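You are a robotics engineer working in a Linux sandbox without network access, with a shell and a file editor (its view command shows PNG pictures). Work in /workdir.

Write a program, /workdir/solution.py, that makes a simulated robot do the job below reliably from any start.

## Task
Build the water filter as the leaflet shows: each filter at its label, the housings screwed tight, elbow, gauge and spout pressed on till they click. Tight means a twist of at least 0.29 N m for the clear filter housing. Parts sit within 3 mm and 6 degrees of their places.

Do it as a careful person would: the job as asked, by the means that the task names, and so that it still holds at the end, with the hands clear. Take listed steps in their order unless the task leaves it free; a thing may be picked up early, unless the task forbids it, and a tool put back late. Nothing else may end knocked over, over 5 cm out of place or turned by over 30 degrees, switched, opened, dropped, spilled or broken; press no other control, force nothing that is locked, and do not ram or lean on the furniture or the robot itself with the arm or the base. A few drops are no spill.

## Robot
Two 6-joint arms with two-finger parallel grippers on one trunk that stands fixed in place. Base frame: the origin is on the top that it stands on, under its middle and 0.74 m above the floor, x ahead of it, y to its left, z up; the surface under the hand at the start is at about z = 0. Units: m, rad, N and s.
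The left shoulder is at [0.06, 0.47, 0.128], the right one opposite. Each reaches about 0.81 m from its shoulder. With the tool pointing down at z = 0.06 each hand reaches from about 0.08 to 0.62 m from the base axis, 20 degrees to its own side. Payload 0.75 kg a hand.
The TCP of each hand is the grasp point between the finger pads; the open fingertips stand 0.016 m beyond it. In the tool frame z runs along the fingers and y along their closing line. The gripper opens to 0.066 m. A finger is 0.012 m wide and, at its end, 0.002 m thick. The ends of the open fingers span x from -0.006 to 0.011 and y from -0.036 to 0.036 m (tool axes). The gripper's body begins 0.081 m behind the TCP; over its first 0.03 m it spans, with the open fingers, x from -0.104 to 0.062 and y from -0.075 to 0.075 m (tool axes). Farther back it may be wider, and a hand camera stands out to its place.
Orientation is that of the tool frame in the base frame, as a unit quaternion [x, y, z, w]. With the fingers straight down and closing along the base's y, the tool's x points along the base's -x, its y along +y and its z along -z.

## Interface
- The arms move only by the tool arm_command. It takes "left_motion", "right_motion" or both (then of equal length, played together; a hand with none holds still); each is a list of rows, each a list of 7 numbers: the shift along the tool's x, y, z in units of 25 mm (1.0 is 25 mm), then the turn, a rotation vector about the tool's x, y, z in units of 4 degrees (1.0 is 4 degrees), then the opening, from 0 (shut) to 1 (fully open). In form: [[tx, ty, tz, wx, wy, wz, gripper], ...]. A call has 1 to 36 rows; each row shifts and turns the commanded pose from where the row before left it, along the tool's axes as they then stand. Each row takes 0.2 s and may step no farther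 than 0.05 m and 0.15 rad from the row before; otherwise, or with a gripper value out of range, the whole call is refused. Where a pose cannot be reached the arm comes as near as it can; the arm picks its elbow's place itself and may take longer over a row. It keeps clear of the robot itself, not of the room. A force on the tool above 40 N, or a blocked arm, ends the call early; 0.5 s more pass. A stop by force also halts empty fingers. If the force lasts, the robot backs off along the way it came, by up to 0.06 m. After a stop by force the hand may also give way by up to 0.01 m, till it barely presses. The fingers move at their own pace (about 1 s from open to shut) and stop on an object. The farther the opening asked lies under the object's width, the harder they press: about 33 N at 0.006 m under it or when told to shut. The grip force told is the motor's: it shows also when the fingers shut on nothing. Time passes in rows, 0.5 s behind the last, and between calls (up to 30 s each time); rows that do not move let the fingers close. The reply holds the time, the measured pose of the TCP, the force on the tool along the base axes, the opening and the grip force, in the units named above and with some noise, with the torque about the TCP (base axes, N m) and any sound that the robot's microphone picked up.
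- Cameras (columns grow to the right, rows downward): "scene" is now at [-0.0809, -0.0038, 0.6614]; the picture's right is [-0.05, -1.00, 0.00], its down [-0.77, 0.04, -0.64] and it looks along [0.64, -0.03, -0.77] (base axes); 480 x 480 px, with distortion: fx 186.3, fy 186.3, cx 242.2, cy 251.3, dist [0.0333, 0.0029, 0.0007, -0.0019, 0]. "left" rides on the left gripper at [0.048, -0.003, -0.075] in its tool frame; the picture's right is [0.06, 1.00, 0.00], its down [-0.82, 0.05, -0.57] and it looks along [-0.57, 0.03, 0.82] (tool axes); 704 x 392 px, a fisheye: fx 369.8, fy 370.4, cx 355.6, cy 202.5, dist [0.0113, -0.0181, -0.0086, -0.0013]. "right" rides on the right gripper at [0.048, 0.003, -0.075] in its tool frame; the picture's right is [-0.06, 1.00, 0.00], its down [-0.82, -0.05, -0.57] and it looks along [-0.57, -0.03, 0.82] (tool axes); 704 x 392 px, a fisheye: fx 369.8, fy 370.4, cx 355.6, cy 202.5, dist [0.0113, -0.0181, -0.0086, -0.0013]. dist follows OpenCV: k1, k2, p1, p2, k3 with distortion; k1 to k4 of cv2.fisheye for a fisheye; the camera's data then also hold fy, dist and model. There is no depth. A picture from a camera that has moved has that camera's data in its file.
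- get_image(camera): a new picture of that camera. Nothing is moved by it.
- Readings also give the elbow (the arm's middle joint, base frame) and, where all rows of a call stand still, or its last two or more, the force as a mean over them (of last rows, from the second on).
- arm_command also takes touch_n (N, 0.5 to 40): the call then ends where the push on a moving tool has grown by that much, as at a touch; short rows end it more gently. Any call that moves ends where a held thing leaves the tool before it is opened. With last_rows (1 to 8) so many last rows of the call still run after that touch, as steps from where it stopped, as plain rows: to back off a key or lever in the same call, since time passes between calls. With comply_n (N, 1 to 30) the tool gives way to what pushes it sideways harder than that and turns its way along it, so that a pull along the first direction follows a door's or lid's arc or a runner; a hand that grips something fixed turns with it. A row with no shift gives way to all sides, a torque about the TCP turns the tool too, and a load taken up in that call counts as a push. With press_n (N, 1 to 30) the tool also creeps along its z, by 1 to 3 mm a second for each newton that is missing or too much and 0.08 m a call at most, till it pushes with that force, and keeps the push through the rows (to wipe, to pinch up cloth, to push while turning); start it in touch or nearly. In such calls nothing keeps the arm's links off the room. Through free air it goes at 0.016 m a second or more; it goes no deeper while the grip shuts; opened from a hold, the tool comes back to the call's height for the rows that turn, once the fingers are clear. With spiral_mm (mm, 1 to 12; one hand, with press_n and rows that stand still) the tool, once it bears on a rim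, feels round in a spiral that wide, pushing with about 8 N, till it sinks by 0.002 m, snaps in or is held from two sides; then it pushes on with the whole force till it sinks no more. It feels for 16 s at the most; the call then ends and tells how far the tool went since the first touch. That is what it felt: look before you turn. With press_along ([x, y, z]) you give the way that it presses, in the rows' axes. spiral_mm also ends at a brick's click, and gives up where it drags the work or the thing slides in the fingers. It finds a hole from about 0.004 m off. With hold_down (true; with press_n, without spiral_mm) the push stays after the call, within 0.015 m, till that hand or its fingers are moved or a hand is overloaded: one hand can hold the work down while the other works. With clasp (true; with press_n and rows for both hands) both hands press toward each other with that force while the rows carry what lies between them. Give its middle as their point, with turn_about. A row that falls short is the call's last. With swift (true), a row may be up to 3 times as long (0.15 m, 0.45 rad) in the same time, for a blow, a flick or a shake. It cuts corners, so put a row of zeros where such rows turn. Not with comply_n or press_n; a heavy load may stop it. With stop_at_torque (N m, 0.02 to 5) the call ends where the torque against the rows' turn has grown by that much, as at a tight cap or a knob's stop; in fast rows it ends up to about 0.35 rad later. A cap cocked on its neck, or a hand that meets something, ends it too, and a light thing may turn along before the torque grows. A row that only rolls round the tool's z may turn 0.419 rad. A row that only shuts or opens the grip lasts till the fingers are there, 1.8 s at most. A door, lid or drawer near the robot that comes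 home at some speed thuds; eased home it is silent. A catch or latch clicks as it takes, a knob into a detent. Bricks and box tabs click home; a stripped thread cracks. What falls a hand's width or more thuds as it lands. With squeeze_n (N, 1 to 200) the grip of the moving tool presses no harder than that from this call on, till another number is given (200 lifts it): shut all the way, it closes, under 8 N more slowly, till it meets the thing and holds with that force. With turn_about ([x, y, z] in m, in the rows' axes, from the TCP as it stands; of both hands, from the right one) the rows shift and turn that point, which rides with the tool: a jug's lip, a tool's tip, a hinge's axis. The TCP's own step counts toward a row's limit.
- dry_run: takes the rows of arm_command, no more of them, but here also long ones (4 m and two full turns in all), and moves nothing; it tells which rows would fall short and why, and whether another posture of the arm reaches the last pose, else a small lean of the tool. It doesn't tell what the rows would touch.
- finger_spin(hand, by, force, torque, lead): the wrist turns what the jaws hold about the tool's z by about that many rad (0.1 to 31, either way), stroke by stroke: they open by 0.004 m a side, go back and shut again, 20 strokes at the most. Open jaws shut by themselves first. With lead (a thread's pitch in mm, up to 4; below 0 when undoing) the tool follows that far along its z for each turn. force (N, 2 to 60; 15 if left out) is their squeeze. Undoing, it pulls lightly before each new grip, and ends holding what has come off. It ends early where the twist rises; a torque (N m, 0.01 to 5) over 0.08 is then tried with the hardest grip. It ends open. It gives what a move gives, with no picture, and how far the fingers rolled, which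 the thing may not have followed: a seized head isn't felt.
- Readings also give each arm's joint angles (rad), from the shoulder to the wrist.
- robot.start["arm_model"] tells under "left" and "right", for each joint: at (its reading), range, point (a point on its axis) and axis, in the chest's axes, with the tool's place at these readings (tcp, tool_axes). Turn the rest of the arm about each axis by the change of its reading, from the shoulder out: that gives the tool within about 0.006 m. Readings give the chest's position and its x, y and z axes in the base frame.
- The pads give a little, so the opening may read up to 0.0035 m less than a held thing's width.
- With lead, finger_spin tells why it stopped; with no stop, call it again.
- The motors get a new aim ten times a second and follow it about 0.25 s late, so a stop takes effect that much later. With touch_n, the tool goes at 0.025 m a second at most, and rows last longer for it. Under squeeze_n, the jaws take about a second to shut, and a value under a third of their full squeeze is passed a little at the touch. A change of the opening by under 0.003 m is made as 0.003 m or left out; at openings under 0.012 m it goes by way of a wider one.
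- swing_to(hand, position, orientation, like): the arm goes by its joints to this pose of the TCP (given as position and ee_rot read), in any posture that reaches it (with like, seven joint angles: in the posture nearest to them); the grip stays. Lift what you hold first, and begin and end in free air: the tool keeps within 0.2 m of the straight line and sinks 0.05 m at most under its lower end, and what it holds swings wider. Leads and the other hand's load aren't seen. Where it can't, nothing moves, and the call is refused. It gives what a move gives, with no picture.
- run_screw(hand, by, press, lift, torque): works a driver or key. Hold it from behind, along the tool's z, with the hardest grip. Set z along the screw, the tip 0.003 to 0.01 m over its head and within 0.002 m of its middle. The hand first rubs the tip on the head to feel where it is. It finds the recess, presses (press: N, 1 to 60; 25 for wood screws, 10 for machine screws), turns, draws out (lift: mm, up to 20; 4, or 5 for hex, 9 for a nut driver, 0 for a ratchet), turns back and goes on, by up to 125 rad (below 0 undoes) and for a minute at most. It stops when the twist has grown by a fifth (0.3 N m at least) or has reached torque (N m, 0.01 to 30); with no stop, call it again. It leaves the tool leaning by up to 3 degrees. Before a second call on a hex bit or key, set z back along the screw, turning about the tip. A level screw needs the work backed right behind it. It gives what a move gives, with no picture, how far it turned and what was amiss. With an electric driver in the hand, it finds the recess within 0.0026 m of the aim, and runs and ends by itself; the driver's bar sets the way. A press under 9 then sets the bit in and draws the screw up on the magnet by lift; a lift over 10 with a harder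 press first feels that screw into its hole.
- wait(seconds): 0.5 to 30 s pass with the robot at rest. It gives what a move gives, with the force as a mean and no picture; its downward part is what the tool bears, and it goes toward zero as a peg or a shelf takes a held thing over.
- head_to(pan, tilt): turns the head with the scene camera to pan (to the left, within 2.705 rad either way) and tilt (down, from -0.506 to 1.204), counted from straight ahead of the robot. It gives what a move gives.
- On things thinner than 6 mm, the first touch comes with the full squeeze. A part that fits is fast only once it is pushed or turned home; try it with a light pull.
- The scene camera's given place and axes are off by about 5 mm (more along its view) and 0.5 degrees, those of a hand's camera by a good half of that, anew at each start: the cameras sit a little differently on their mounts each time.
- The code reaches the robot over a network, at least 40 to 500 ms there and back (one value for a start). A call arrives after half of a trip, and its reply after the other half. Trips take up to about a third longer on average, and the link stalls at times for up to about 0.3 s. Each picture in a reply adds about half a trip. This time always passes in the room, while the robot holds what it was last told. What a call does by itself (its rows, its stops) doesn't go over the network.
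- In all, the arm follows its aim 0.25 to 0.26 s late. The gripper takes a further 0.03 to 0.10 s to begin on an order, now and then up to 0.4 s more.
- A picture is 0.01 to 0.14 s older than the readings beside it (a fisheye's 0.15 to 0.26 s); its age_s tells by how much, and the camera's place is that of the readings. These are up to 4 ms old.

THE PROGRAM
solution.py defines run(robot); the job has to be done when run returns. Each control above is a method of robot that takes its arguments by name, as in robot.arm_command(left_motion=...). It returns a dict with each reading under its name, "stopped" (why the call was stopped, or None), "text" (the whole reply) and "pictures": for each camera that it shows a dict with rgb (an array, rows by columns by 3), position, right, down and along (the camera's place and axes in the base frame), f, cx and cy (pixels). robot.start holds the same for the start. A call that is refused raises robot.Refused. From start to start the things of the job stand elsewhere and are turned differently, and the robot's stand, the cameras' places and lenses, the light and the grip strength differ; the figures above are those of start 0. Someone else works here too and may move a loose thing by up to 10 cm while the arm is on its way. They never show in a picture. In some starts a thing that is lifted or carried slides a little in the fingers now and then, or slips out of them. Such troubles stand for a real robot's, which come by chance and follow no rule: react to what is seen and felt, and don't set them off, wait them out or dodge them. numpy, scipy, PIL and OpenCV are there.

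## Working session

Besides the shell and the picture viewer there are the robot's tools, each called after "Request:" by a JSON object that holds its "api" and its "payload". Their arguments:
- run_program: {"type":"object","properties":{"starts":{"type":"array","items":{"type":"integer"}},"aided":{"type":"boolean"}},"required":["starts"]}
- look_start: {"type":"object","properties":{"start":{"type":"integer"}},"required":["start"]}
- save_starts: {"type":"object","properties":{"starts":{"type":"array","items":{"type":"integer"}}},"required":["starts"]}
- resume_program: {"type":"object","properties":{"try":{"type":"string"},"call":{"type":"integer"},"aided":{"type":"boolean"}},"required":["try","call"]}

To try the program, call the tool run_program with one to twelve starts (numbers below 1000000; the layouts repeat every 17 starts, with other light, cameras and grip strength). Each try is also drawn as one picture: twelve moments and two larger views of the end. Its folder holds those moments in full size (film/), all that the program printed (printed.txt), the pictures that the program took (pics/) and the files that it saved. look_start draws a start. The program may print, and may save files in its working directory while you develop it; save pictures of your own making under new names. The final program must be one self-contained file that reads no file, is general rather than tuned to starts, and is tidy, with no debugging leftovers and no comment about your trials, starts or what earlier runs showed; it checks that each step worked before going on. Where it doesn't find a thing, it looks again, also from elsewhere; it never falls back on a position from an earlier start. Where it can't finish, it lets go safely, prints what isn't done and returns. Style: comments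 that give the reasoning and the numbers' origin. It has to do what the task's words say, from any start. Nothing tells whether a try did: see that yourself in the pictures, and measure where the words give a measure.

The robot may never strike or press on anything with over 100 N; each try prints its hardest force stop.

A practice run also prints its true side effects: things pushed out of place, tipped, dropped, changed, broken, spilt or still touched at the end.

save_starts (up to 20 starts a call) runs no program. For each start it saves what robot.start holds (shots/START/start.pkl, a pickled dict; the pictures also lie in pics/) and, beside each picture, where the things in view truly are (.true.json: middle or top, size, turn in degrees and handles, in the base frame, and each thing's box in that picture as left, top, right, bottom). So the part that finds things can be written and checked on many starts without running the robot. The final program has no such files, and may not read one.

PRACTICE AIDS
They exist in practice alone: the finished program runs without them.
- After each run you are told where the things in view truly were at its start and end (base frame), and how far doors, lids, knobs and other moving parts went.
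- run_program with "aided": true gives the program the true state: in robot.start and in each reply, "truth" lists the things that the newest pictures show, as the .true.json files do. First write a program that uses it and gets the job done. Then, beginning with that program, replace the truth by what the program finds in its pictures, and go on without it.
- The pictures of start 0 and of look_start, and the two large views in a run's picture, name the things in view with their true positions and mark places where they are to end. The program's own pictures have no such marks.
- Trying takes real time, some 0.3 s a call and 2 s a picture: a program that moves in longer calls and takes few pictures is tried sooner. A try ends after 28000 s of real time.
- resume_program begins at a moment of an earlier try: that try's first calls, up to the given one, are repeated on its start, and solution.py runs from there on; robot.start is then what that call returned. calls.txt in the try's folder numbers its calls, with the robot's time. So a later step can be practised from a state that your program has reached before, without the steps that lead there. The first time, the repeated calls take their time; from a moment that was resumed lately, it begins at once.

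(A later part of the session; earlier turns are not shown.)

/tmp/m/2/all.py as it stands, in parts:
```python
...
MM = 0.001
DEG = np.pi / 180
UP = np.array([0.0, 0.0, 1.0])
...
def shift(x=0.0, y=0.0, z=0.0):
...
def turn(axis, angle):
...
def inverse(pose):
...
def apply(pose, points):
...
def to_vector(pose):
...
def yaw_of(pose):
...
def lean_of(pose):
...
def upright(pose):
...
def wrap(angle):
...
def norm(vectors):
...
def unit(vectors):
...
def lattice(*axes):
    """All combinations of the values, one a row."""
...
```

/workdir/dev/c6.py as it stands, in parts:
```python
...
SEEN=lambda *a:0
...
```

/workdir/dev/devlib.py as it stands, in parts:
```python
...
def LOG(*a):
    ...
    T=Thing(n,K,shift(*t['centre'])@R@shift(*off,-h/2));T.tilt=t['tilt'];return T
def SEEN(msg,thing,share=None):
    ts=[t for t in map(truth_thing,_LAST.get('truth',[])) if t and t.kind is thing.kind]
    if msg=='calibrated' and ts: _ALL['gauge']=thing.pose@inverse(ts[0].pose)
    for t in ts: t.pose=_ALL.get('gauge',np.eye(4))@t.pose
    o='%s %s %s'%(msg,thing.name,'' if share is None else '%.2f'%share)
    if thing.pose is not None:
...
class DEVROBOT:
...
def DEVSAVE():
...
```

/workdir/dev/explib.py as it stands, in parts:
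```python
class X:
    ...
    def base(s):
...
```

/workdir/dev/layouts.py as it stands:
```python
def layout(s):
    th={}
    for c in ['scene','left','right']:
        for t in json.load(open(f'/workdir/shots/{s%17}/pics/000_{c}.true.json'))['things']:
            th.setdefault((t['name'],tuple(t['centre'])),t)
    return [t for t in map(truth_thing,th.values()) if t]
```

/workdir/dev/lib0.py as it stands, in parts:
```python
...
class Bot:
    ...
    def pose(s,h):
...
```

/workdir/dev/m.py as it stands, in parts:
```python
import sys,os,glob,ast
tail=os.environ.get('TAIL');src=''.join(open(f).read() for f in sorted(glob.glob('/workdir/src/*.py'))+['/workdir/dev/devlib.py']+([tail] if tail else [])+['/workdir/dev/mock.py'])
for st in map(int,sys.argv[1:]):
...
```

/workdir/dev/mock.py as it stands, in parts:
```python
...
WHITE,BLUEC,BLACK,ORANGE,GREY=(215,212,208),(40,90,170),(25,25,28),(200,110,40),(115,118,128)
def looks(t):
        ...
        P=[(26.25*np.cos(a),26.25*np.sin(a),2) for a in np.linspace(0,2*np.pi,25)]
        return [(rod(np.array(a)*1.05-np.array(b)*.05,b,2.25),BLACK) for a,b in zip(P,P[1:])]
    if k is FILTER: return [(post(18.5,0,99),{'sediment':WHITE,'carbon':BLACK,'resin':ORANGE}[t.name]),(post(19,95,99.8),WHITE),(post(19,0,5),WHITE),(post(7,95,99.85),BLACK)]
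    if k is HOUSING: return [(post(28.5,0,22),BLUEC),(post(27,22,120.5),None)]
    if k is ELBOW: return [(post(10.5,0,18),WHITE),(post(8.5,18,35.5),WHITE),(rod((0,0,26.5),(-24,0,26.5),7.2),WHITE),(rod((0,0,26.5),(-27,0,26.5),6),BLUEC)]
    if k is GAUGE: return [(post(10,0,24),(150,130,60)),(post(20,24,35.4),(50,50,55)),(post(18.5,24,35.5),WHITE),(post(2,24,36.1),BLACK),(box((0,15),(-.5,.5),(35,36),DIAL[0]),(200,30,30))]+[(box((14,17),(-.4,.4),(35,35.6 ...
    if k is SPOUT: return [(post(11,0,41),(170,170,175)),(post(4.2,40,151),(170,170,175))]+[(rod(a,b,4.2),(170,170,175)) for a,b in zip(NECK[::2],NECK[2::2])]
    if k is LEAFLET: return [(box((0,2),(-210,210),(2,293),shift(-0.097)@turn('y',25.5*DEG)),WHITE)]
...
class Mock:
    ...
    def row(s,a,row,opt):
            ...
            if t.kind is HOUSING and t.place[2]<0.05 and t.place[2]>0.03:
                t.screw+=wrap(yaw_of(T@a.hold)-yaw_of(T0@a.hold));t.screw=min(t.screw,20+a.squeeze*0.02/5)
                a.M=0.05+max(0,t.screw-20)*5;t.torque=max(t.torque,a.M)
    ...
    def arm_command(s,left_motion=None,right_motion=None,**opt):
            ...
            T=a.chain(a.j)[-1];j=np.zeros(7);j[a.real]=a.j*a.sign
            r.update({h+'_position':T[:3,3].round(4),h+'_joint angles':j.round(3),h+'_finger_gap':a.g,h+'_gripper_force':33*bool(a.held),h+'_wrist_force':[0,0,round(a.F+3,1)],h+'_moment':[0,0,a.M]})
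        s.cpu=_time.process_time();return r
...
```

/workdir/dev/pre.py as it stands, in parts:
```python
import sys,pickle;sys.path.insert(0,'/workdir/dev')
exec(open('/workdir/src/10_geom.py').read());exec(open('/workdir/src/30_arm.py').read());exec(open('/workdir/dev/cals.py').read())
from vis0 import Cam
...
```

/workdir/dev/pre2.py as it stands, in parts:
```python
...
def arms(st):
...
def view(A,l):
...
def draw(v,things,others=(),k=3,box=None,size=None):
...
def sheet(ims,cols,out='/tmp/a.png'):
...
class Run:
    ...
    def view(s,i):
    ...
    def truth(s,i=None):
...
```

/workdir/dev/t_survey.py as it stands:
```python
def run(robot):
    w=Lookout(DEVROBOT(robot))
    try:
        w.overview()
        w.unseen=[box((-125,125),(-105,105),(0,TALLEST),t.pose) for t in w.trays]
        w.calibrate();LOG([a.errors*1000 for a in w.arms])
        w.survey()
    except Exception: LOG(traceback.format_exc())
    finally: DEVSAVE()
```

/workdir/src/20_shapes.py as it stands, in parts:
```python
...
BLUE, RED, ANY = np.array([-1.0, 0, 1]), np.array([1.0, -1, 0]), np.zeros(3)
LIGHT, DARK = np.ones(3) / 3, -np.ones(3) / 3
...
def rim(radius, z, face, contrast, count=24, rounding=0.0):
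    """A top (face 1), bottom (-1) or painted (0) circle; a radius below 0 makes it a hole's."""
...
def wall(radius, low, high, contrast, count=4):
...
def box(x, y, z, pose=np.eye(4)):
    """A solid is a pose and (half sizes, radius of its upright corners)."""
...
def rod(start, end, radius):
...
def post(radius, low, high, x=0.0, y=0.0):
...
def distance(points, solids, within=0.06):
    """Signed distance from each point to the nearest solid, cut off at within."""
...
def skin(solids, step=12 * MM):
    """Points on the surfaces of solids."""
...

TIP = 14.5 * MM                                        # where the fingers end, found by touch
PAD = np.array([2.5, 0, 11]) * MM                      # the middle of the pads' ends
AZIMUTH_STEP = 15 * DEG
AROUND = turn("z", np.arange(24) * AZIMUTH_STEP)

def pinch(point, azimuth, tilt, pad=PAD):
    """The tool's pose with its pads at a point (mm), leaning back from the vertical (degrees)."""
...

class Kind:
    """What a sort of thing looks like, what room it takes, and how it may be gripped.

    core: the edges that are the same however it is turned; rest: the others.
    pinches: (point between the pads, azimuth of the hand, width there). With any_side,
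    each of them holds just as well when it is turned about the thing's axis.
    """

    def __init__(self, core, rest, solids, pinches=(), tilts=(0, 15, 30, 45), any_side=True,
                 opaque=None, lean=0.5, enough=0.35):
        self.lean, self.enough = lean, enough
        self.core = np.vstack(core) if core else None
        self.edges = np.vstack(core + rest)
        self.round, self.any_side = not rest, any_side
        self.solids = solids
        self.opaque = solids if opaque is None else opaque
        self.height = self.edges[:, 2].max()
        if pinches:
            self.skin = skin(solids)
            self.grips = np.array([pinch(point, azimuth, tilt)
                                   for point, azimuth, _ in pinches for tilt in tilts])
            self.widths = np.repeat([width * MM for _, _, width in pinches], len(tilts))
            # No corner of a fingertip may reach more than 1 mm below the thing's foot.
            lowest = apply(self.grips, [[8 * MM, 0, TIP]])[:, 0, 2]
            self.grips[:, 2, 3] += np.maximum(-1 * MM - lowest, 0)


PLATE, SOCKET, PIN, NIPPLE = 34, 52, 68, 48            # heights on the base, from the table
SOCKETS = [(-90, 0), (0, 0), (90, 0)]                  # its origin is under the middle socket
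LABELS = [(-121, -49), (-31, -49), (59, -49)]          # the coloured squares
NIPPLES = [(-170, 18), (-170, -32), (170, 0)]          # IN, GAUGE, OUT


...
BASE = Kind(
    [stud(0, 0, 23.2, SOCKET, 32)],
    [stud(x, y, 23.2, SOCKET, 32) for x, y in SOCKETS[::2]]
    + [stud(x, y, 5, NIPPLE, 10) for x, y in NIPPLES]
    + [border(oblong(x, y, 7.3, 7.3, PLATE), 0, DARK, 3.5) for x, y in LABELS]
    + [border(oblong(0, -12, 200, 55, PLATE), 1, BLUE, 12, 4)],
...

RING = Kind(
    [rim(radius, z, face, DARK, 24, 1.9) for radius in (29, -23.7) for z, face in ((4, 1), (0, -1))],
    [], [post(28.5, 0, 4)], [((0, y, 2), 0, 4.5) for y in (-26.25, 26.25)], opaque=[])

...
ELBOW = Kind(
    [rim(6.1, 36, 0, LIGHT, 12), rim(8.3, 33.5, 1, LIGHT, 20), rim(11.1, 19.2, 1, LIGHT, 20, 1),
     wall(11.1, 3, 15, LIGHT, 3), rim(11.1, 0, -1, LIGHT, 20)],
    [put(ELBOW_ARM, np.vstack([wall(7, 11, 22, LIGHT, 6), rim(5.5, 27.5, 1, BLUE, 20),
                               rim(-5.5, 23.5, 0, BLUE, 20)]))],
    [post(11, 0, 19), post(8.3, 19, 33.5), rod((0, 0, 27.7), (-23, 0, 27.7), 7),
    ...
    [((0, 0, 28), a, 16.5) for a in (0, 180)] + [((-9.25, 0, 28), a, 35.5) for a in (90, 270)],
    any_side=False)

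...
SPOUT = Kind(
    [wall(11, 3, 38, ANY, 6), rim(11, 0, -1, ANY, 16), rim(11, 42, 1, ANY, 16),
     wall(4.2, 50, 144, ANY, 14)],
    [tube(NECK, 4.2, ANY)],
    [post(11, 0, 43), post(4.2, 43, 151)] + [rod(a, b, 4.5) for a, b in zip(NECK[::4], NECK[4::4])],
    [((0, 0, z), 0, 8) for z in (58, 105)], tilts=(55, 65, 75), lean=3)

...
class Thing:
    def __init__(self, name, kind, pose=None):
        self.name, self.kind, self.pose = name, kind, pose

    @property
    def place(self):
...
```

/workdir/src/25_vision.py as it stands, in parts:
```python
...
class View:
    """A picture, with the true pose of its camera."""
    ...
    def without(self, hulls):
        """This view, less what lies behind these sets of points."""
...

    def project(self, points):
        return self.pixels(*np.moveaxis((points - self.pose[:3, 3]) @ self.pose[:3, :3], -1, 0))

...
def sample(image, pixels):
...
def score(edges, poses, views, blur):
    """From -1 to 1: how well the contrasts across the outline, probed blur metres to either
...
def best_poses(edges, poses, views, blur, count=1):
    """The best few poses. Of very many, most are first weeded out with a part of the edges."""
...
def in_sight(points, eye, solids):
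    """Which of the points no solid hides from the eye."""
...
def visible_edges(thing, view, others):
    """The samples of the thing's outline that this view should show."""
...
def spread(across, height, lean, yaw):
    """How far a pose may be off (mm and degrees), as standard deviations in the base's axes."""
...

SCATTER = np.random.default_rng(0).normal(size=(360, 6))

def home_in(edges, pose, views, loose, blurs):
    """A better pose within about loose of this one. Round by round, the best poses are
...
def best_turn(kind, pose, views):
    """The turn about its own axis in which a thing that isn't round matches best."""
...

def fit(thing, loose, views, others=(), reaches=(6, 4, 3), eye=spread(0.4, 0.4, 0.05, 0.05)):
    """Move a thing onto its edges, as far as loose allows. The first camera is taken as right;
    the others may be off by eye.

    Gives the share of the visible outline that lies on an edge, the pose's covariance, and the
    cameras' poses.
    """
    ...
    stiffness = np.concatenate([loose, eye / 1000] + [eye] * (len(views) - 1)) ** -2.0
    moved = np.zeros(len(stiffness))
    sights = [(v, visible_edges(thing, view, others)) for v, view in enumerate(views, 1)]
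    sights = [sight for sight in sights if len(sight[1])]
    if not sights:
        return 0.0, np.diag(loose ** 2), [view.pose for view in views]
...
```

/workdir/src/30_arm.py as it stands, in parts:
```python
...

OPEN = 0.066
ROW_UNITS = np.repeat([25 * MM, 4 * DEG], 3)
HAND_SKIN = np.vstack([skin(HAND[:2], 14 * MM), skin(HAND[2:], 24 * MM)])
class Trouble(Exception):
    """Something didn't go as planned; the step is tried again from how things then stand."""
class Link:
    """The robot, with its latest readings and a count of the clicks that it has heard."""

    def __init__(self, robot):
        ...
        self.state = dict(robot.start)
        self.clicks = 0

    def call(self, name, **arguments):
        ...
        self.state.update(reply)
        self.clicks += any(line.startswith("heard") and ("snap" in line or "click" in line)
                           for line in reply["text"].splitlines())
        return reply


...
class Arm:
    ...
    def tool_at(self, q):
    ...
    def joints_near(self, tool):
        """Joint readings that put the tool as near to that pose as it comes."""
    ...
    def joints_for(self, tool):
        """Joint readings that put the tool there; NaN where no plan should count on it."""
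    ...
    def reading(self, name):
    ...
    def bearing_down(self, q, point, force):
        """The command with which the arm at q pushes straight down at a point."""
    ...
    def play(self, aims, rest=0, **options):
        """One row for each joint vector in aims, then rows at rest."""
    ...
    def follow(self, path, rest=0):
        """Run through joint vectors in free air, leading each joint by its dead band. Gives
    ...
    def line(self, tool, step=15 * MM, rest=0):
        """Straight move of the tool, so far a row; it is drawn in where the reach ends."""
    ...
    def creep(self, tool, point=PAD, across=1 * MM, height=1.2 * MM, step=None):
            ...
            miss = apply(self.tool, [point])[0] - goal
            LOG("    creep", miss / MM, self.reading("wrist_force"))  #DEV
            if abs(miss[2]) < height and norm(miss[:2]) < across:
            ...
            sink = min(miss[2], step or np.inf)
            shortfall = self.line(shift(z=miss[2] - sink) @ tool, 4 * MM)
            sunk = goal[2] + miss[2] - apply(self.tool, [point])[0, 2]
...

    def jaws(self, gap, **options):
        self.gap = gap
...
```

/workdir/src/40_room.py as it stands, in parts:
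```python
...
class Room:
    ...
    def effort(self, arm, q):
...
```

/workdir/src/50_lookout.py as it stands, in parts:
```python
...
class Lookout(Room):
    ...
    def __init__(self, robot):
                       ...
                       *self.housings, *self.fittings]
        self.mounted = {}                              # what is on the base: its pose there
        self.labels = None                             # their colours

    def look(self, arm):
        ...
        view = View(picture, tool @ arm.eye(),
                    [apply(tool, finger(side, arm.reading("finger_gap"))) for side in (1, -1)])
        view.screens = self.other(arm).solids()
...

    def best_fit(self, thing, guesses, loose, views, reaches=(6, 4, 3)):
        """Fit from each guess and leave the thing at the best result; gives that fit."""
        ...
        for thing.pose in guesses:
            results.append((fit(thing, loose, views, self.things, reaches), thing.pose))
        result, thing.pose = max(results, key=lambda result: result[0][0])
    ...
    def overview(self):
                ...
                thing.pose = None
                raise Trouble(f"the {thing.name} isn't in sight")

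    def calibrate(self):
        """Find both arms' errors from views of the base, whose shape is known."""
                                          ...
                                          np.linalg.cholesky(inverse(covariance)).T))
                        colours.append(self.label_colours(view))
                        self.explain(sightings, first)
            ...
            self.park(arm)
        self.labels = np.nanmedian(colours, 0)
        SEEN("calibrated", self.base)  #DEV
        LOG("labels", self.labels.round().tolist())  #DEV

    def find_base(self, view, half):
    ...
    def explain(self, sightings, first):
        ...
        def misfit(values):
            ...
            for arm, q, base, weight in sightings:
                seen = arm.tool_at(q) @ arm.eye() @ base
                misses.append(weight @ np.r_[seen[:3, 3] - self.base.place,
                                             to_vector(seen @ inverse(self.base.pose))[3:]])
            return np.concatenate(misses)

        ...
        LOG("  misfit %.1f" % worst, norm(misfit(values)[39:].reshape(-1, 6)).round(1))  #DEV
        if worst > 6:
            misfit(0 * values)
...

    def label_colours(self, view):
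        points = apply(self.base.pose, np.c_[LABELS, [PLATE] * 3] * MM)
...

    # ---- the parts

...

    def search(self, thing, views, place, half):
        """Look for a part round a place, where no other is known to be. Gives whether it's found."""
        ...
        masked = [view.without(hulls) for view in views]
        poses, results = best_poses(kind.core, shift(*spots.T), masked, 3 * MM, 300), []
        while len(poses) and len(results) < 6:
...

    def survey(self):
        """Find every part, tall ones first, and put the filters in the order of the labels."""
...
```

```bash
cd /workdir && export OMP_NUM_THREADS=1 OPENBLAS_NUM_THREADS=1 && cat > dev/c7.py <<'EOF'
exec(open('/workdir/dev/pre2.py').read())
ims=[]
for st in map(int,sys.argv[1:]):
    R=Run('018',st);T=R.truth()
    e=[u for u in T if u.kind is ELBOW][0]
    for i in R.pics[13:16]:
        v=R.view(i);ims.append(draw(v,[e],T,size=240))
sheet(ims,6)
EOF
ls runs | grep 018 | tr '\n' ' '; python3 dev/c7.py 8 3 5 9
```

```text
018_start0 018_start1 018_start10 018_start12 018_start14 018_start2 018_start3 018_start4 018_start5 018_start7 018_start8 018_start9 
```

View /tmp/a.png

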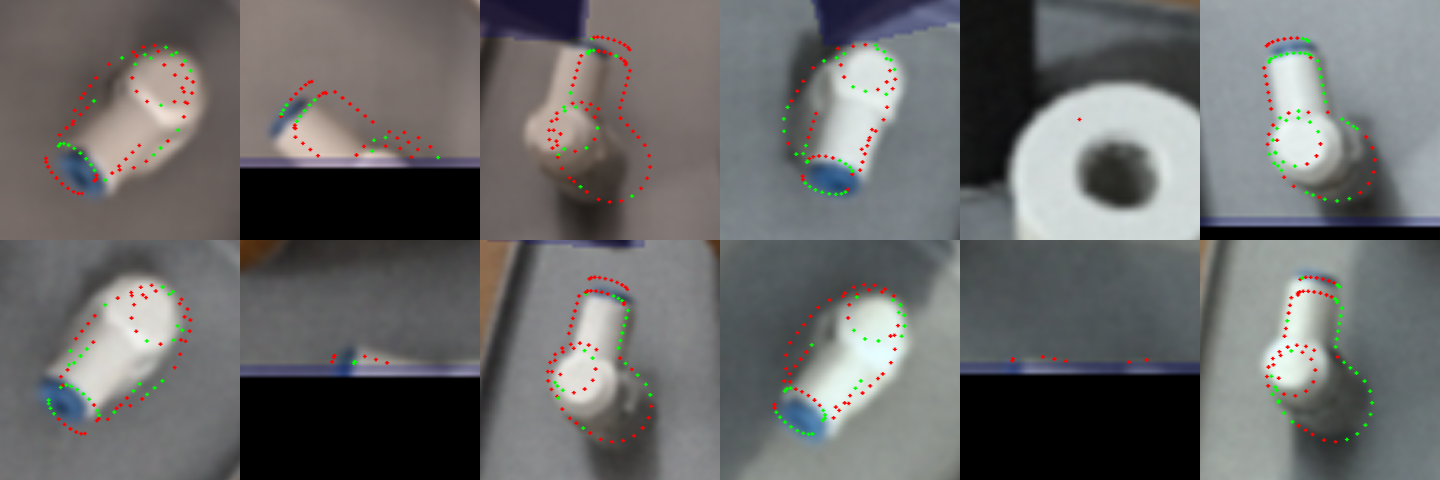

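```bash
cd /workdir && export OMP_NUM_THREADS=1 OPENBLAS_NUM_THREADS=1 && python3 - <<'EOF'
import re
p='/workdir/src/50_lookout.py';s=open(p).read()
a=s.index('        poses, results = best_poses(kind.core');b=s.index('    def survey(self)')
s=s[:a]+'''        poses, results = best_poses(kind.core, shift(*spots.T), masked, 3 * MM, 400), []
        if not kind.round:
            poses = best_poses(kind.edges, (poses[:, None] @ AROUND).reshape(-1, 4, 4), masked, 3 * MM, 600)
        while len(poses) and len(results) < 6:
            thing.pose = home_in(kind.core, poses[0], masked, spread(2, 1, kind.lean, 0), (2.5, 1.5))
            if not kind.round:
                thing.pose = home_in(kind.edges, best_turn(kind, thing.pose, masked), masked,
                                     spread(1, 1, kind.lean / 2, 4), (2.5, 1.5))
            share, _, cameras = fit(thing, spread(3, 2, kind.lean, 4), views, self.things, (4, 3, 2),
                                    spread(1, 0.5, 0.1, 0.1))
            moved = [copy.copy(view) for view in masked]
            for view, view.pose in zip(moved, cameras): pass
            results.append((share * score(kind.edges, thing.pose[None], moved, 1.5 * MM)[0], share, thing.pose, cameras))
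            poses = poses[norm(poses[:, :3, 3] - poses[0, :3, 3]) > 0.015]
        self.results=results #DEV
        merit, share, thing.pose, cameras = max(results, key=lambda result: result[0])
        SEEN("search", thing, share)  #DEV
        for view, view.pose in zip(views, cameras): pass
        return True

'''+s[b:]
open(p,'w').write(s)
p='/workdir/src/20_shapes.py';s=open(p).read()
s=s.replace('''    [rim(6.1, 36, 0, LIGHT, 12), rim(8.3, 33.5, 1, LIGHT, 20), rim(11.1, 19.2, 1, LIGHT, 20, 1),
     wall(11.1, 3, 15, LIGHT, 3), rim(11.1, 0, -1, LIGHT, 20)],''','''    [rim(6.1, 36, 1, LIGHT, 12), rim(8.3, 33.5, 1, LIGHT, 20), wall(8.3, 22, 31, LIGHT, 3),
     rim(11.1, 19.2, 1, LIGHT, 16, 1), wall(11.1, 3, 15, ANY, 3), rim(11.1, 0, -1, ANY, 12)],''')
open(p,'w').write(s)
EOF
(python3 dev/c6.py 0 1 2 3 4 5 > /tmp/o1 &  python3 dev/c6.py 7 8 9 10 12 14 > /tmp/o2; wait; cat /tmp/o1 /tmp/o2)
```

```text
0 f .73/.91#0 vs .09/.28 | s .46/.80#1 vs .12/.38 | g .47/.84#0 vs .06/.26 | e .36/.69#0 vs .19/.52 | h .47/.84#0 vs .10/.40 | r .83/.95#0 vs .09/.48 5.0s
1 f .67/.82#0 vs .12/.35 | s .48/.82#0 vs .15/.40 | g .40/.79#0 vs .08/.45 | e .37/.72#0 vs .18/.57 | h .40/.78#0 vs .12/.49 | r .78/.92#0 vs .10/.48 4.5s
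2 f .71/.86#0 vs .08/.24 | s .49/.80#1 vs .11/.29 | g .40/.77#0 vs .08/.42 | e .38/.71#0 vs .23/.60 | h .39/.74#0 vs .11/.41 | r .75/.90#0 vs .07/.30 4.3s
3 f .70/.86#0 vs .11/.34 | s .41/.71#0 vs .20/.53 | g .47/.85#0 vs .08/.40 | e .40/.82#1 vs .24/.51 | h .38/.72#0 vs .09/.38 | r .81/.92#0 vs .09/.41 4.5s
4 f .72/.87#0 vs .09/.30 | s .37/.66#2 vs .18/.48 | g .55/.94#0 vs .15/.65 | e .39/.83#0 vs .16/.43 | h .46/.79#0 vs .10/.50 | r .78/.92#0 vs .11/.37 4.4s
5 f .72/.90#0 vs .10/.32 | s .41/.73#1 vs .19/.48 | g .42/.79#0 vs .07/.36 | e .43/.80#0 vs .20/.48 | h .43/.77#0 vs .15/.52 | r .76/.90#0 vs .13/.55 4.5s
7 f .77/.91#0 vs .07/.26 | s .50/.84#0 vs .15/.38 | g .46/.83#0 vs .07/.32 | e .41/.77#0 vs .14/.46 | h .42/.72#0 vs .11/.38 | r .76/.90#0 vs .07/.38 5.1s
8 f .75/.88#0 vs .15/.36 | s .38/.68#3 vs .13/.30 | g .41/.79#0 vs .08/.40 | e .36/.70#0 vs .18/.56 | h .46/.81#0 vs .08/.30 | r .76/.91#0 vs .11/.47 4.7s
9 f .79/.90#0 vs .10/.35 | s .35/.64#0 vs .12/.36 | g .33/.70#0 vs .13/.56 | e .34/.74#0 vs .24/.58 | h .39/.74#0 vs .08/.33 | r .78/.93#0 vs .07/.30 4.6s
10 f .80/.94#0 vs .09/.32 | s .54/.86#0 vs .16/.51 | g .48/.86#0 vs .08/.38 | e .34/.70#0 vs .17/.45 | h .48/.79#0 vs .12/.42 | r .80/.95#0 vs .10/.55 4.5s
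12 f .79/.89#0 vs .08/.31 | s .45/.80#0 vs .12/.39 | g .52/.88#0 vs .09/.50 | e .42/.77#0 vs .14/.45 | h .46/.82#0 vs .09/.36 | r .85/.95#0 vs .10/.40 4.7s
14 f .78/.90#0 vs .10/.31 | s .45/.76#3 vs .17/.46 | g .41/.78#0 vs .10/.46 | e .32/.70#1 vs .22/.49 | h .45/.81#0 vs .11/.43 | r .80/.94#0 vs .10/.47 4.8s
```

```bash
cd /workdir && python3 - <<'EOF'
def sub(p,a,b,n=1):
    s=open(p).read();assert s.count(a)>=1,(p,a);open(p,'w').write(s.replace(a,b) if n==0 else s.replace(a,b,n))
p='src/20_shapes.py';s=open(p).read()
a=s.index('class Kind:');b=s.index('PLATE, SOCKET, PIN, NIPPLE =')
s=s[:a]+'''class Kind:
    """What a sort of thing looks like, what room it takes, and how it may be gripped.

    core: the edges that are the same however it is turned; rest: the others.
    opaque: the solids that hide things, if not all. lean: how far it may lean in its tray.
    pinches: (point between the pads, azimuth of the hand, width there), the best first. Each
    makes a grip with each tilt, and holds as well from these sides (indices of AROUND).
    play: how much wider than that the fingers come and go.
    """

    def __init__(self, core, rest, solids, pinches=(), tilts=TILTS, sides=range(24), play=20,
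                 opaque=None, lean=0.5):
        self.core = np.vstack(core) if core else None
        self.edges = np.vstack(core + rest)
        self.round, self.lean = not rest, lean
        self.solids = solids
        self.opaque = solids if opaque is None else opaque
        self.height = self.edges[:, 2].max()
        if pinches:
            grips = list(itertools.product(pinches, tilts))
            self.skin, self.sides = skin(solids), np.array(sides)
            self.grips = np.array([pinch(point, azimuth, tilt) for (point, azimuth, _), tilt in grips])
            self.widths = np.array([width * MM for (_, _, width), _ in grips])
            self.gaps = np.minimum(self.widths + play * MM, OPEN)
            self.awkward = np.array([(tilt - tilts[0]) / 20 + abs(point[2] - pinches[0][0][2]) / 30
                                     for (point, _, _), tilt in grips])
            # No corner of a fingertip may reach more than 1 mm below the thing's foot.
            lowest = apply(self.grips, [[8 * MM, 0, TIP]])[:, 0, 2]
            self.grips[:, 2, 3] += np.maximum(-1 * MM - lowest, 0)


'''+s[b:]
s=s.replace('''TIP = 14.5 * MM  ''','''OPEN = 0.066
TIP = 14.5 * MM  ''')
s=s.replace('''AZIMUTH_STEP = 15 * DEG
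''','''TILTS = np.array([0, 15, 30, 45])                      # a hand that leans back reaches farther
AZIMUTH_STEP = 15 * DEG
''')
s=s.replace('''RING = Kind(''','''CORD = AROUND[::2, :3, 0] * 26.25 + [0, 0, 2]
RING = Kind(''')
s=s.replace('''for y in (-26.25, 26.25)], opaque=[])''','''for y in (-26.25, 26.25)], play=11,
    opaque=[rod(a, b, 4) for a, b in zip(CORD, np.roll(CORD, 1, 0))])''')
s=s.replace("any_side=False)","sides=[0])")
s=s.replace('''    [((0, 0, z), 0, 8) for z in (58, 105)], tilts=(55, 65, 75), lean=3)''','''    [((3, 0, z), 0, 8) for z in (56, 100, 138)], (55, 65, 75), sides=range(-14, 3), lean=3)''')
open(p,'w').write(s)
sub('src/30_arm.py','OPEN = 0.066\n','')
sub('src/30_arm.py','''latest readings and a count of the clicks that it has heard.''','''latest readings and whether it has heard a click.''')
sub('src/30_arm.py','self.clicks = 0','self.clicked = False')
sub('src/30_arm.py','''        self.clicks += any(line.startswith("heard") and ("snap" in line or "click" in line)
                           for line''','''        self.clicked |= any(line.startswith("heard") and ("snap" in line or "click" in line)
                            for line''')
sub('src/30_arm.py','''            shortfall = self.line(shift(z=miss[2] - sink) @ tool, 4 * MM)''','''            aside = miss[:2] * (norm(miss[:2]) < across)
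            shortfall = self.line(shift(*aside, miss[2] - sink) @ tool, 4 * MM)''')
sub('src/30_arm.py','''    def jaws(self''','''    def arc(self, centre, angle):
        """Joint vectors that turn the tool about an upright axis, starting where it is."""
        tool = self.tool
        rolling = tool[2, 2] < -np.cos(4 * DEG) and norm(tool[:2, 3] - centre[:2]) < 3 * MM
        angles = np.linspace(0, angle, int(abs(angle) / (0.4 if rolling else 0.12)) + 2)
        if rolling:
            return np.clip(self.q - np.outer(angles, np.eye(6)[5]), *self.ends.T)
        return self.joints_near(shift(*centre) @ turn("z", angles) @ shift(*-centre) @ tool)

    def jaws(self''')
p='src/25_vision.py'
sub(p,'''def fit(thing, loose, views, others=(), reaches=(6, 4, 3), eye=spread(0.4, 0.4, 0.05, 0.05)):
    """Move a thing onto its edges, as far as loose allows. The first camera is taken as right;
    the others may be off by eye.
''','''def fit(thing, loose, views, others, reaches, expected=None, eye=spread(0.4, 0.4, 0.05, 0.05)):
    """Move a thing onto its edges, within about loose of the expected pose or of where it is.
    The first camera is taken as right; the others may be off by eye.
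''')
sub(p,'''    moved = np.zeros(len(stiffness))
''','''    moved = np.zeros(len(stiffness))
    if expected is not None:
        moved[:6] = difference(thing.pose, expected)
''')
sub(p,'''SCATTER =''','''def difference(pose, start):
    """The nudge that takes start to pose."""
    return np.r_[(pose - start)[:3, 3], to_vector(pose @ inverse(start))[3:]]


SCATTER =''')
sub(p,'''    def project(self''','''    def at(self, pose):
        view = copy.copy(self)
        view.pose = pose
        return view

    def project(self''')
sub(p,'''    Gives the share of the visible outline that lies on an edge, the pose's covariance, and the
    cameras' poses.''','''    Gives the share of the visible outline that lies on an edge, the pose's covariance, and the
    cameras' poses.''')
p='src/50_lookout.py';s=open(p).read()
s=s.replace('''        self.mounted = {}                              # what is on the base: its pose there
''','''        self.mounted = set()                           # what has been put on the base
        self.astray = set()                            # what isn't where it was last seen
''')
s=s.replace('''    def best_fit(self, thing, guesses, loose, views, reaches=(6, 4, 3)):''','''    def best_fit(self, thing, guesses, loose, views, reaches, expected=None):''')
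s=s.replace("fit(thing, loose, views, self.things, reaches), thing.pose)","fit(thing, loose, views, self.things, reaches, expected), thing.pose)")
s=s.replace('''                raise Trouble(f"the {thing.name} isn't in sight")
''','''                raise Trouble(f"the {thing.name} isn't in sight")
        self.unseen = [box((-125, 125), (-105, 105), (0, TALLEST), tray.pose) for tray in self.trays]
''')
s=s.replace('''        self.labels = np.nanmedian(colours, 0)
''','''        self.labels = np.nanmedian(colours, 0)
        for thing in (*self.trays, self.leaflet):      # the scene camera misplaced these alike
            thing.pose = shift(*(self.base.pose - first)[:3, 3]) @ thing.pose
''')
s=s.replace('''                seen = arm.tool_at(q) @ arm.eye() @ base
                misses.append(weight @ np.r_[seen[:3, 3] - self.base.place,
                                             to_vector(seen @ inverse(self.base.pose))[3:]])
''','''                misses.append(weight @ difference(arm.tool_at(q) @ arm.eye() @ base, self.base.pose))
''')
s=s.replace("if worst > 6:","if worst > 10:")
a=s.index('    def search(self')
s=s[:a]+'''    def masked(self, views, thing):
        """The views, less what the tall parts in front of a thing hide."""
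        return [view.without(skin([solid]) for other in self.filters + self.housings
                             if other is not thing for solid in other.solids(opaque=True))
                for view in views]

    def search(self, thing, views, place, half):
        """Look for a part round a place, where no other is known to be. Gives whether it's found,
        and then moves the cameras so that they agree on it."""
        kind, last, masked = thing.kind, thing.pose, self.masked(views, thing)
        heights = [FLOOR / 2] + [RAILS] * (kind is RING)
        spots = lattice(place[0] + span_of(half, 0.004), place[1] + span_of(half, 0.004), heights)
        for other in self.things:
            if other is not thing and other.pose is not None and other not in self.trays:
                spots = spots[norm(spots[:, :2] - other.place[:2]) > 0.028]
        poses, results = best_poses(kind.core, shift(*spots.T), masked, 3 * MM, 400), []
        if not kind.round:
            poses = (poses[:, None] @ AROUND).reshape(-1, 4, 4)
            poses = best_poses(kind.edges, poses, masked, 3 * MM, 600)
        while len(poses) and len(results) < 7:
            thing.pose = home_in(kind.core, poses[0], masked, spread(2, 1, kind.lean, 0), (2.5, 1.5))
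            if not kind.round:
                thing.pose = home_in(kind.edges, best_turn(kind, thing.pose, masked), masked,
                                     spread(1, 1, kind.lean / 2, 4), (2.5, 1.5))
            share, _, cameras = fit(thing, spread(3, 2, kind.lean, 4), views, self.things, (4, 3, 2),
                                    eye=spread(1, 0.5, 0.1, 0.1))
            contrast = score(kind.edges, thing.pose[None], map(View.at, masked, cameras), 1.5 * MM)[0]
            results.append((share * contrast, thing.pose, cameras))
            poses = poses[norm(poses[:, :3, 3] - poses[0, :3, 3]) > 0.015]
        merit, thing.pose, cameras = max(results, key=lambda result: result[0])
        SEEN("search", thing, merit)  #DEV
        if merit < 0.27:                               # a part gives 0.32 to 0.85, clutter under 0.25
            thing.pose = last
            return False
        views[:] = map(View.at, views, cameras)
        return True

    def find(self, arm, lot, place):
        """Find these parts round a place; those not seen are sought from elsewhere, more widely."""
        seen = []
        for turned, half in ((0, 0.14), (35, 0.2), (-35, 0.26)):
            views = self.views_round(arm, place, turned)
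            lot = [thing for thing in lot if not (views and self.search(thing, views, place, half))]
            seen += views
            if not lot:
                return seen
        raise Trouble(f"the {lot[0].name} wasn't found")

    def survey(self):
        """Find every part, tall ones first, and put the filters in the order of the labels."""
        for thing in self.things[4:]:
            thing.pose = None
        views = self.find(self.arms[1], self.filters + self.fittings[::-1], self.trays[1].place)
        colours = [self.filter_colour(thing, views) for thing in self.filters]
        order = dict(zip(by_colour(self.labels), by_colour(colours)))
        self.filters = [self.filters[order[socket]] for socket in range(len(SOCKETS))]
        LOG("colours", np.round(colours).tolist(), order)  #DEV
        self.find(self.arms[0], self.housings + self.rings, self.trays[0].place)
        self.unseen = []

    def filter_colour(self, thing, views):
        """The colour of its wall, where that faces a camera."""
        colours = []
        for view in views:
            toward = view.pose[:2, 3] - thing.place[:2]
            if norm(toward) > 0.05:
                points = thing.place + lattice(*unit(toward)[:, None] * 19, range(30, 90, 10)) * MM
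                colours += list(self.colours_at(points, view))
        if np.isnan(colours).all():
            raise Trouble("a filter's colour doesn't show")
        return np.nanmedian(colours, 0)

    # ---- close looks

    def register(self, views):
        """Put the base where the first view has it, and the other cameras in line with that. So
        what is left of the arms' errors, some 3 mm, drops out. Gives the views that show it."""
        old, found = self.base.pose, []
        level = shift(*old[:2, 3]) @ turn("z", yaw_of(old))
        for view in views:
            self.move_base(level)
            edges, loose = visible_edges(self.base, view, self.things), spread(3, 2, 0.4, 0.6)
            guesses = [old] + [home_in(edges, level, [view], loose, (3, 1.5)) for _ in edges[:1]]
            start = self.base.pose
            share = self.best_fit(self.base, guesses, loose, [view], (7, 4, 3), level)[0]
            SEEN("    register %d" % len(edges), self.base, share)  #DEV
            seen, self.base.pose = self.base.pose, start
            if share > 0.4:
                found.append((view, seen))
            elif not found:
                self.astray.add(self.base)
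                raise Trouble("the base isn't where it was")
        self.move_base(found[0][1])
        return [view.at(self.base.pose @ inverse(seen) @ view.pose) for view, seen in found]

    def move_base(self, pose):
        for thing in self.mounted - {arm.held for arm in self.arms}:
            thing.pose = pose @ self.on_base(thing)
        self.base.pose = pose

    def on_base(self, thing):
        return inverse(self.base.pose) @ thing.pose

    def inspect(self, thing, arm, loose):
        """Measure a part that is close before a hand's camera, within about loose of where it is
        thought to be. On the base the other camera helps, if it is looking that way."""
        views, below = [self.look(arm)], np.r_[thing.place[:2], PLATE * MM]
        if distance(below, self.base.solids()) < 5 * MM:
            other = self.other(arm)
            x, y, z = apply(inverse(other.tool @ other.eye()), [below])[0]
            views = self.register(views + ([self.look(other)] if np.hypot(x, y) < 0.6 * z < 0.2 else []))
        expected, edges = thing.pose, thing.kind.edges
        for wider in (1, 2.5):
            guesses = [expected, home_in(edges, expected, views, wider * loose, (4, 2.5, 1.5))]
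            share = self.best_fit(thing, guesses, wider * loose, views, (7, 4, 3), expected)[0]
            SEEN("   inspect %d" % len(views), thing, share, self.base)  #DEV
            if share > 0.4:
                if arm.held is thing:
                    arm.hold = inverse(arm.tool) @ thing.pose
                return
        thing.pose = expected
        self.astray.add(thing)
        raise Trouble(f"the {thing.name} isn't where it should be")

'''
a=s.index('    def label_colours');b=s.index('    # ---- the parts')
s=s[:a]+'''    def colours_at(self, points, view):
        """NaN for points that are hidden."""
        pixels = view.project(points)[None]
        screens = view.screens + [solid for thing in self.things for solid in thing.solids()]
        shown = (sample(view.clear, pixels)[0] > 0) & in_sight(points, view.pose[:3, 3], screens)
        return np.where(shown[:, None], sample(view.colour, pixels)[0], np.nan)

'''+s[b:]
s=s.replace("colours.append(self.label_colours(view))","""labels = apply(self.base.pose, np.c_[LABELS, [PLATE] * 3] * MM)
                        colours.append(self.colours_at(labels, view))""")
s=s.replace('''            start = self.base.pose
''','').replace("seen, self.base.pose = self.base.pose, start","seen, self.base.pose = self.base.pose, level")
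open(p,'w').write(s)
EOF
cat > src/55_hands.py <<'EOF'

# ------------------------------------------------------------------ handling

BACK = shift(z=-45 * MM)                               # from a grip to where the hand looks at it
LIFT = 25 * MM                                         # frees a part of its rails, peg or pin
TIPS = (5.5 * MM, 0, TIP)                              # where the fingers' ends press
IN_HAND = spread(2, 2, 2, 3)                           # how a part may have settled in the grip


def cheapest(costs, what):
    costs = np.array(costs)
    if not np.isfinite(costs.min()):
        raise Trouble(f"no way to {what}")
    return np.unravel_index(costs.argmin(), costs.shape)


class Hands(Lookout):
    """Gripping, carrying, turning and pressing. A grip is (index of Kind.grips, side)."""

    def holder(self, thing):
        return next((arm for arm in self.arms if arm.held is thing), None)

    # ---- choosing grips

    def tool_costs(self, arm, tools, gap, solids, rise=0.0):
        """What it costs to be at these poses, so far above them, and drawn back from them."""
        postures = [arm.joints_for(shift(z=z) @ tools) for z in {0.0, rise}]
        cost = np.max([self.effort(arm, q) for q in postures], 0)
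        cost = self.crowd(cost, arm, postures, solids, gap)
        return self.crowd(cost, arm, [arm.joints_near(tools @ BACK)], solids, OPEN)

    def grip_costs(self, arm, thing, pose, rise=0.0, solids=()):
        """By grip and by turn about its axis, for the part at a pose."""
        solids = self.solids(thing) + list(solids)
        return np.array([self.tool_costs(arm, pose @ AROUND @ grip, gap, solids, rise)
                         for grip, gap in zip(thing.kind.grips, thing.kind.gaps)])

    def relay_spots(self, thing):
        """Where a part can change hands: on free table, or in the air if it can't stand."""
        if thing.kind is SPOUT:
            return [shift(x, 0, 0.2) for x in (0.25, 0.35)]
        spots = lattice(np.arange(0.1, 0.5, 0.02), span_of(0.16, 0.02), [0.0])
        room = distance(spots + 0.02 * UP, self.solids(thing)[1:], 0.1)
        far = np.max([norm(spots - arm.shoulder * [1, 1, 0]) for arm in self.arms], 0)
        inside = np.any([(np.abs(apply(inverse(tray.pose), spots)) < [0.14, 0.11, 1]).all(1)
                         for tray in self.trays], 0)
        free = (room > 0.04) & ~inside
        spots, chosen = spots[free][np.argsort((far - room)[free])], []
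        while len(spots) and len(chosen) < 3:
            chosen.append(shift(*spots[0]))
            spots = spots[norm(spots - spots[0]) > 0.07]
        return chosen

    def plan_carry(self, thing, seat, rise):
        """The first leg of a part's cheapest way to its seat: the arm, its grip, where it takes
        the part (None for the seat), and turned by how many steps. Costs are by grip, turn, side."""
        kind, holder = thing.kind, self.holder(thing)
        turned = (np.arange(24)[:, None] + kind.sides) % 24
        awkward = kind.awkward[:, None, None]
        # A fitting that is put on askew has to be turned on its nipple afterwards.
        askew = np.abs(wrap(np.arange(24) * AZIMUTH_STEP))[:, None] * 1.5 * (not kind.round)
        take, give, ways = {}, {}, []
        for arm in self.arms:
            costs = np.full((len(kind.grips), 24), np.inf)
            if arm is holder:
                costs[arm.grip] = 0
            elif not holder:
                costs = self.grip_costs(arm, thing, thing.pose, LIFT)
            elif kind is SPOUT:
                costs = self.grip_costs(arm, thing, thing.pose, 0.0, holder.solids()) + 2
            take[arm] = costs[:, turned[:1]] + awkward
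            give[arm] = self.grip_costs(arm, thing, seat, rise)[:, turned] + askew
            ways.append((take[arm] + give[arm], arm, None))
        if min(way[0].min() for way in ways) > 12:
            for spot in self.relay_spots(thing):
                there = {arm: self.grip_costs(arm, thing, spot, LIFT)[:, turned] for arm in self.arms}
                for first, second in itertools.product(self.arms, self.arms):
                    if first is not second or kind is not SPOUT:
                        onward = there[second] + awkward + give[second].min(1, keepdims=True)
                        ways.append((take[first] + there[first] + 6 + onward.min((0, 2))[:, None],
                                     first, spot))
        way, grip, steps, side = cheapest([way[0] for way in ways], f"carry the {thing.name}")
        LOG(" plan", thing.name, ways[way][1].side, "grip", grip, kind.sides[side], "turn", steps, "" if way < 2 else "RELAY %s" % (ways[way][2][:3, 3] / MM), np.array([way[0].min() for way in ways]))  #DEV
        return ways[way][1], (grip, kind.sides[side]), ways[way][2], steps

    def plan_turn(self, thing, angle):
        """The arm and grip for turning a part where it stands, and how far one stroke goes."""
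        kind, steps = thing.kind, round(abs(angle) / AZIMUTH_STEP)
        made = np.arange(min(steps, 23) + 1)
        runs = (kind.sides[:, None] + made * (1 if angle > 0 else -1)) % 24
        ways = []
        for arm in self.arms:
            costs = self.grip_costs(arm, thing, thing.pose)[:, runs]
            q = arm.joints_near(thing.pose @ AROUND @ kind.grips[:, None])[:, runs]
            costs[..., 1:][np.abs(np.diff(q, axis=2)).max(-1) > 0.7] = np.inf     # a joint's end
            ways.append(np.maximum.accumulate(costs, 2) + 3 * kind.awkward[:, None, None]
                        + (0.5 if kind.round else 3) * (steps + 0.01) / (made + 0.01))
        arm, grip, side, made = cheapest(ways, f"turn the {thing.name}")
        stroke = angle if made == steps else np.copysign(made * AZIMUTH_STEP, angle)
        LOG(" plan turn", thing.name, self.arms[arm].side, "grip", grip, kind.sides[side], "stroke %.0f of %.0f" % (stroke / DEG, angle / DEG), np.min(ways, (1, 2, 3)))  #DEV
        return self.arms[arm], (grip, kind.sides[side]), stroke

    # ---- taking hold and letting go

    def watch(self, arm, thing, place, tools):
        """Have the other hand look on from the side, clear of these poses of the working one."""
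        postures = arm.joints_near(np.array(tools))
        marks = np.r_[place[:2], 0] + lattice([-15, 15], [-15, 15], [PIN - 12]) * MM
        if not self.face(self.other(arm), marks, 0.19, 32, subject=thing,
                         coming=[solid for q in postures for solid in arm.solids(q)]):
            self.make_room(arm, postures)

    def come_to(self, arm, thing, tools):
        """Stop short of the first of the poses that the hand is to take, and look at the part."""
        tools = np.concatenate([tools, tools[[0, -1]] @ BACK])
        if thing in self.mounted:
            self.watch(arm, thing, thing.place, tools)
        elif not self.holder(thing):
            self.make_room(arm, arm.joints_near(tools))
        arm.gap = OPEN
        self.go(arm, arm.joints_near(tools[0] @ BACK))
        self.inspect(thing, arm, spread(3, 2, thing.kind.lean, 4))

    def grasp(self, arm, thing, grip, stroke=0.0):
        """Take hold of a part, with room to turn it by stroke."""
        kind, (index, side) = thing.kind, grip
        on_part = AROUND[side] @ kind.grips[index]
        turns = turn("z", np.linspace(0, stroke, int(np.ceil(abs(stroke) / 0.6)) + 1))
        self.come_to(arm, thing, thing.pose @ turns @ on_part)
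        tool = thing.pose @ on_part
        if kind.gaps[index] < OPEN:
            arm.jaws(kind.gaps[index])
        arm.line(shift(z=2 * MM) @ tool @ shift(z=-28 * MM))
        arm.line(shift(z=2 * MM) @ tool, 7 * MM)
        if arm.creep(tool) > 3 * MM:
            raise Trouble(f"the fingers met something on their way to the {thing.name}")
        gap = arm.jaws(0, squeeze_n=200)
        LOG("  gripped gap %.1f" % (gap / MM), arm.reading("gripper_force"), arm.reading("wrist_force"))  #DEV
        if abs(gap - kind.widths[index]) > 3 * MM:
            raise Trouble(f"the fingers didn't close on the {thing.name}")
        giver = self.holder(thing)
        arm.held, arm.hold, arm.grip = thing, inverse(arm.tool) @ thing.pose, grip
        if giver:
            self.release(giver)

    @staticmethod
    def release(arm):
        """Open only as far as there is room, and draw back to where the camera sees the part."""
        if arm.held:
            gap, arm.held = arm.held.kind.gaps[arm.grip[0]], None
            arm.jaws(gap)
        arm.line(arm.tool @ BACK, 10 * MM)
        arm.jaws(OPEN)

    # ---- carrying

    def set_down(self, arm, pose):
        thing = arm.held
        self.go(arm, arm.joints_near(shift(z=LIFT) @ pose @ inverse(arm.hold)))
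        self.inspect(thing, arm, IN_HAND)
        arm.creep(shift(z=6 * MM) @ pose @ inverse(arm.hold), across=2 * MM, height=2 * MM)
        arm.creep(shift(z=-2 * MM) @ pose @ inverse(arm.hold), across=4 * MM, step=3 * MM)
        self.release(arm)

    def deliver(self, thing, spot, stations, depth):
        """Take a part to a spot on the base and let it down to depth. It is lined up by sight at
        each of the stations, heights just over where it has to fit (all in mm). Gives the arm."""
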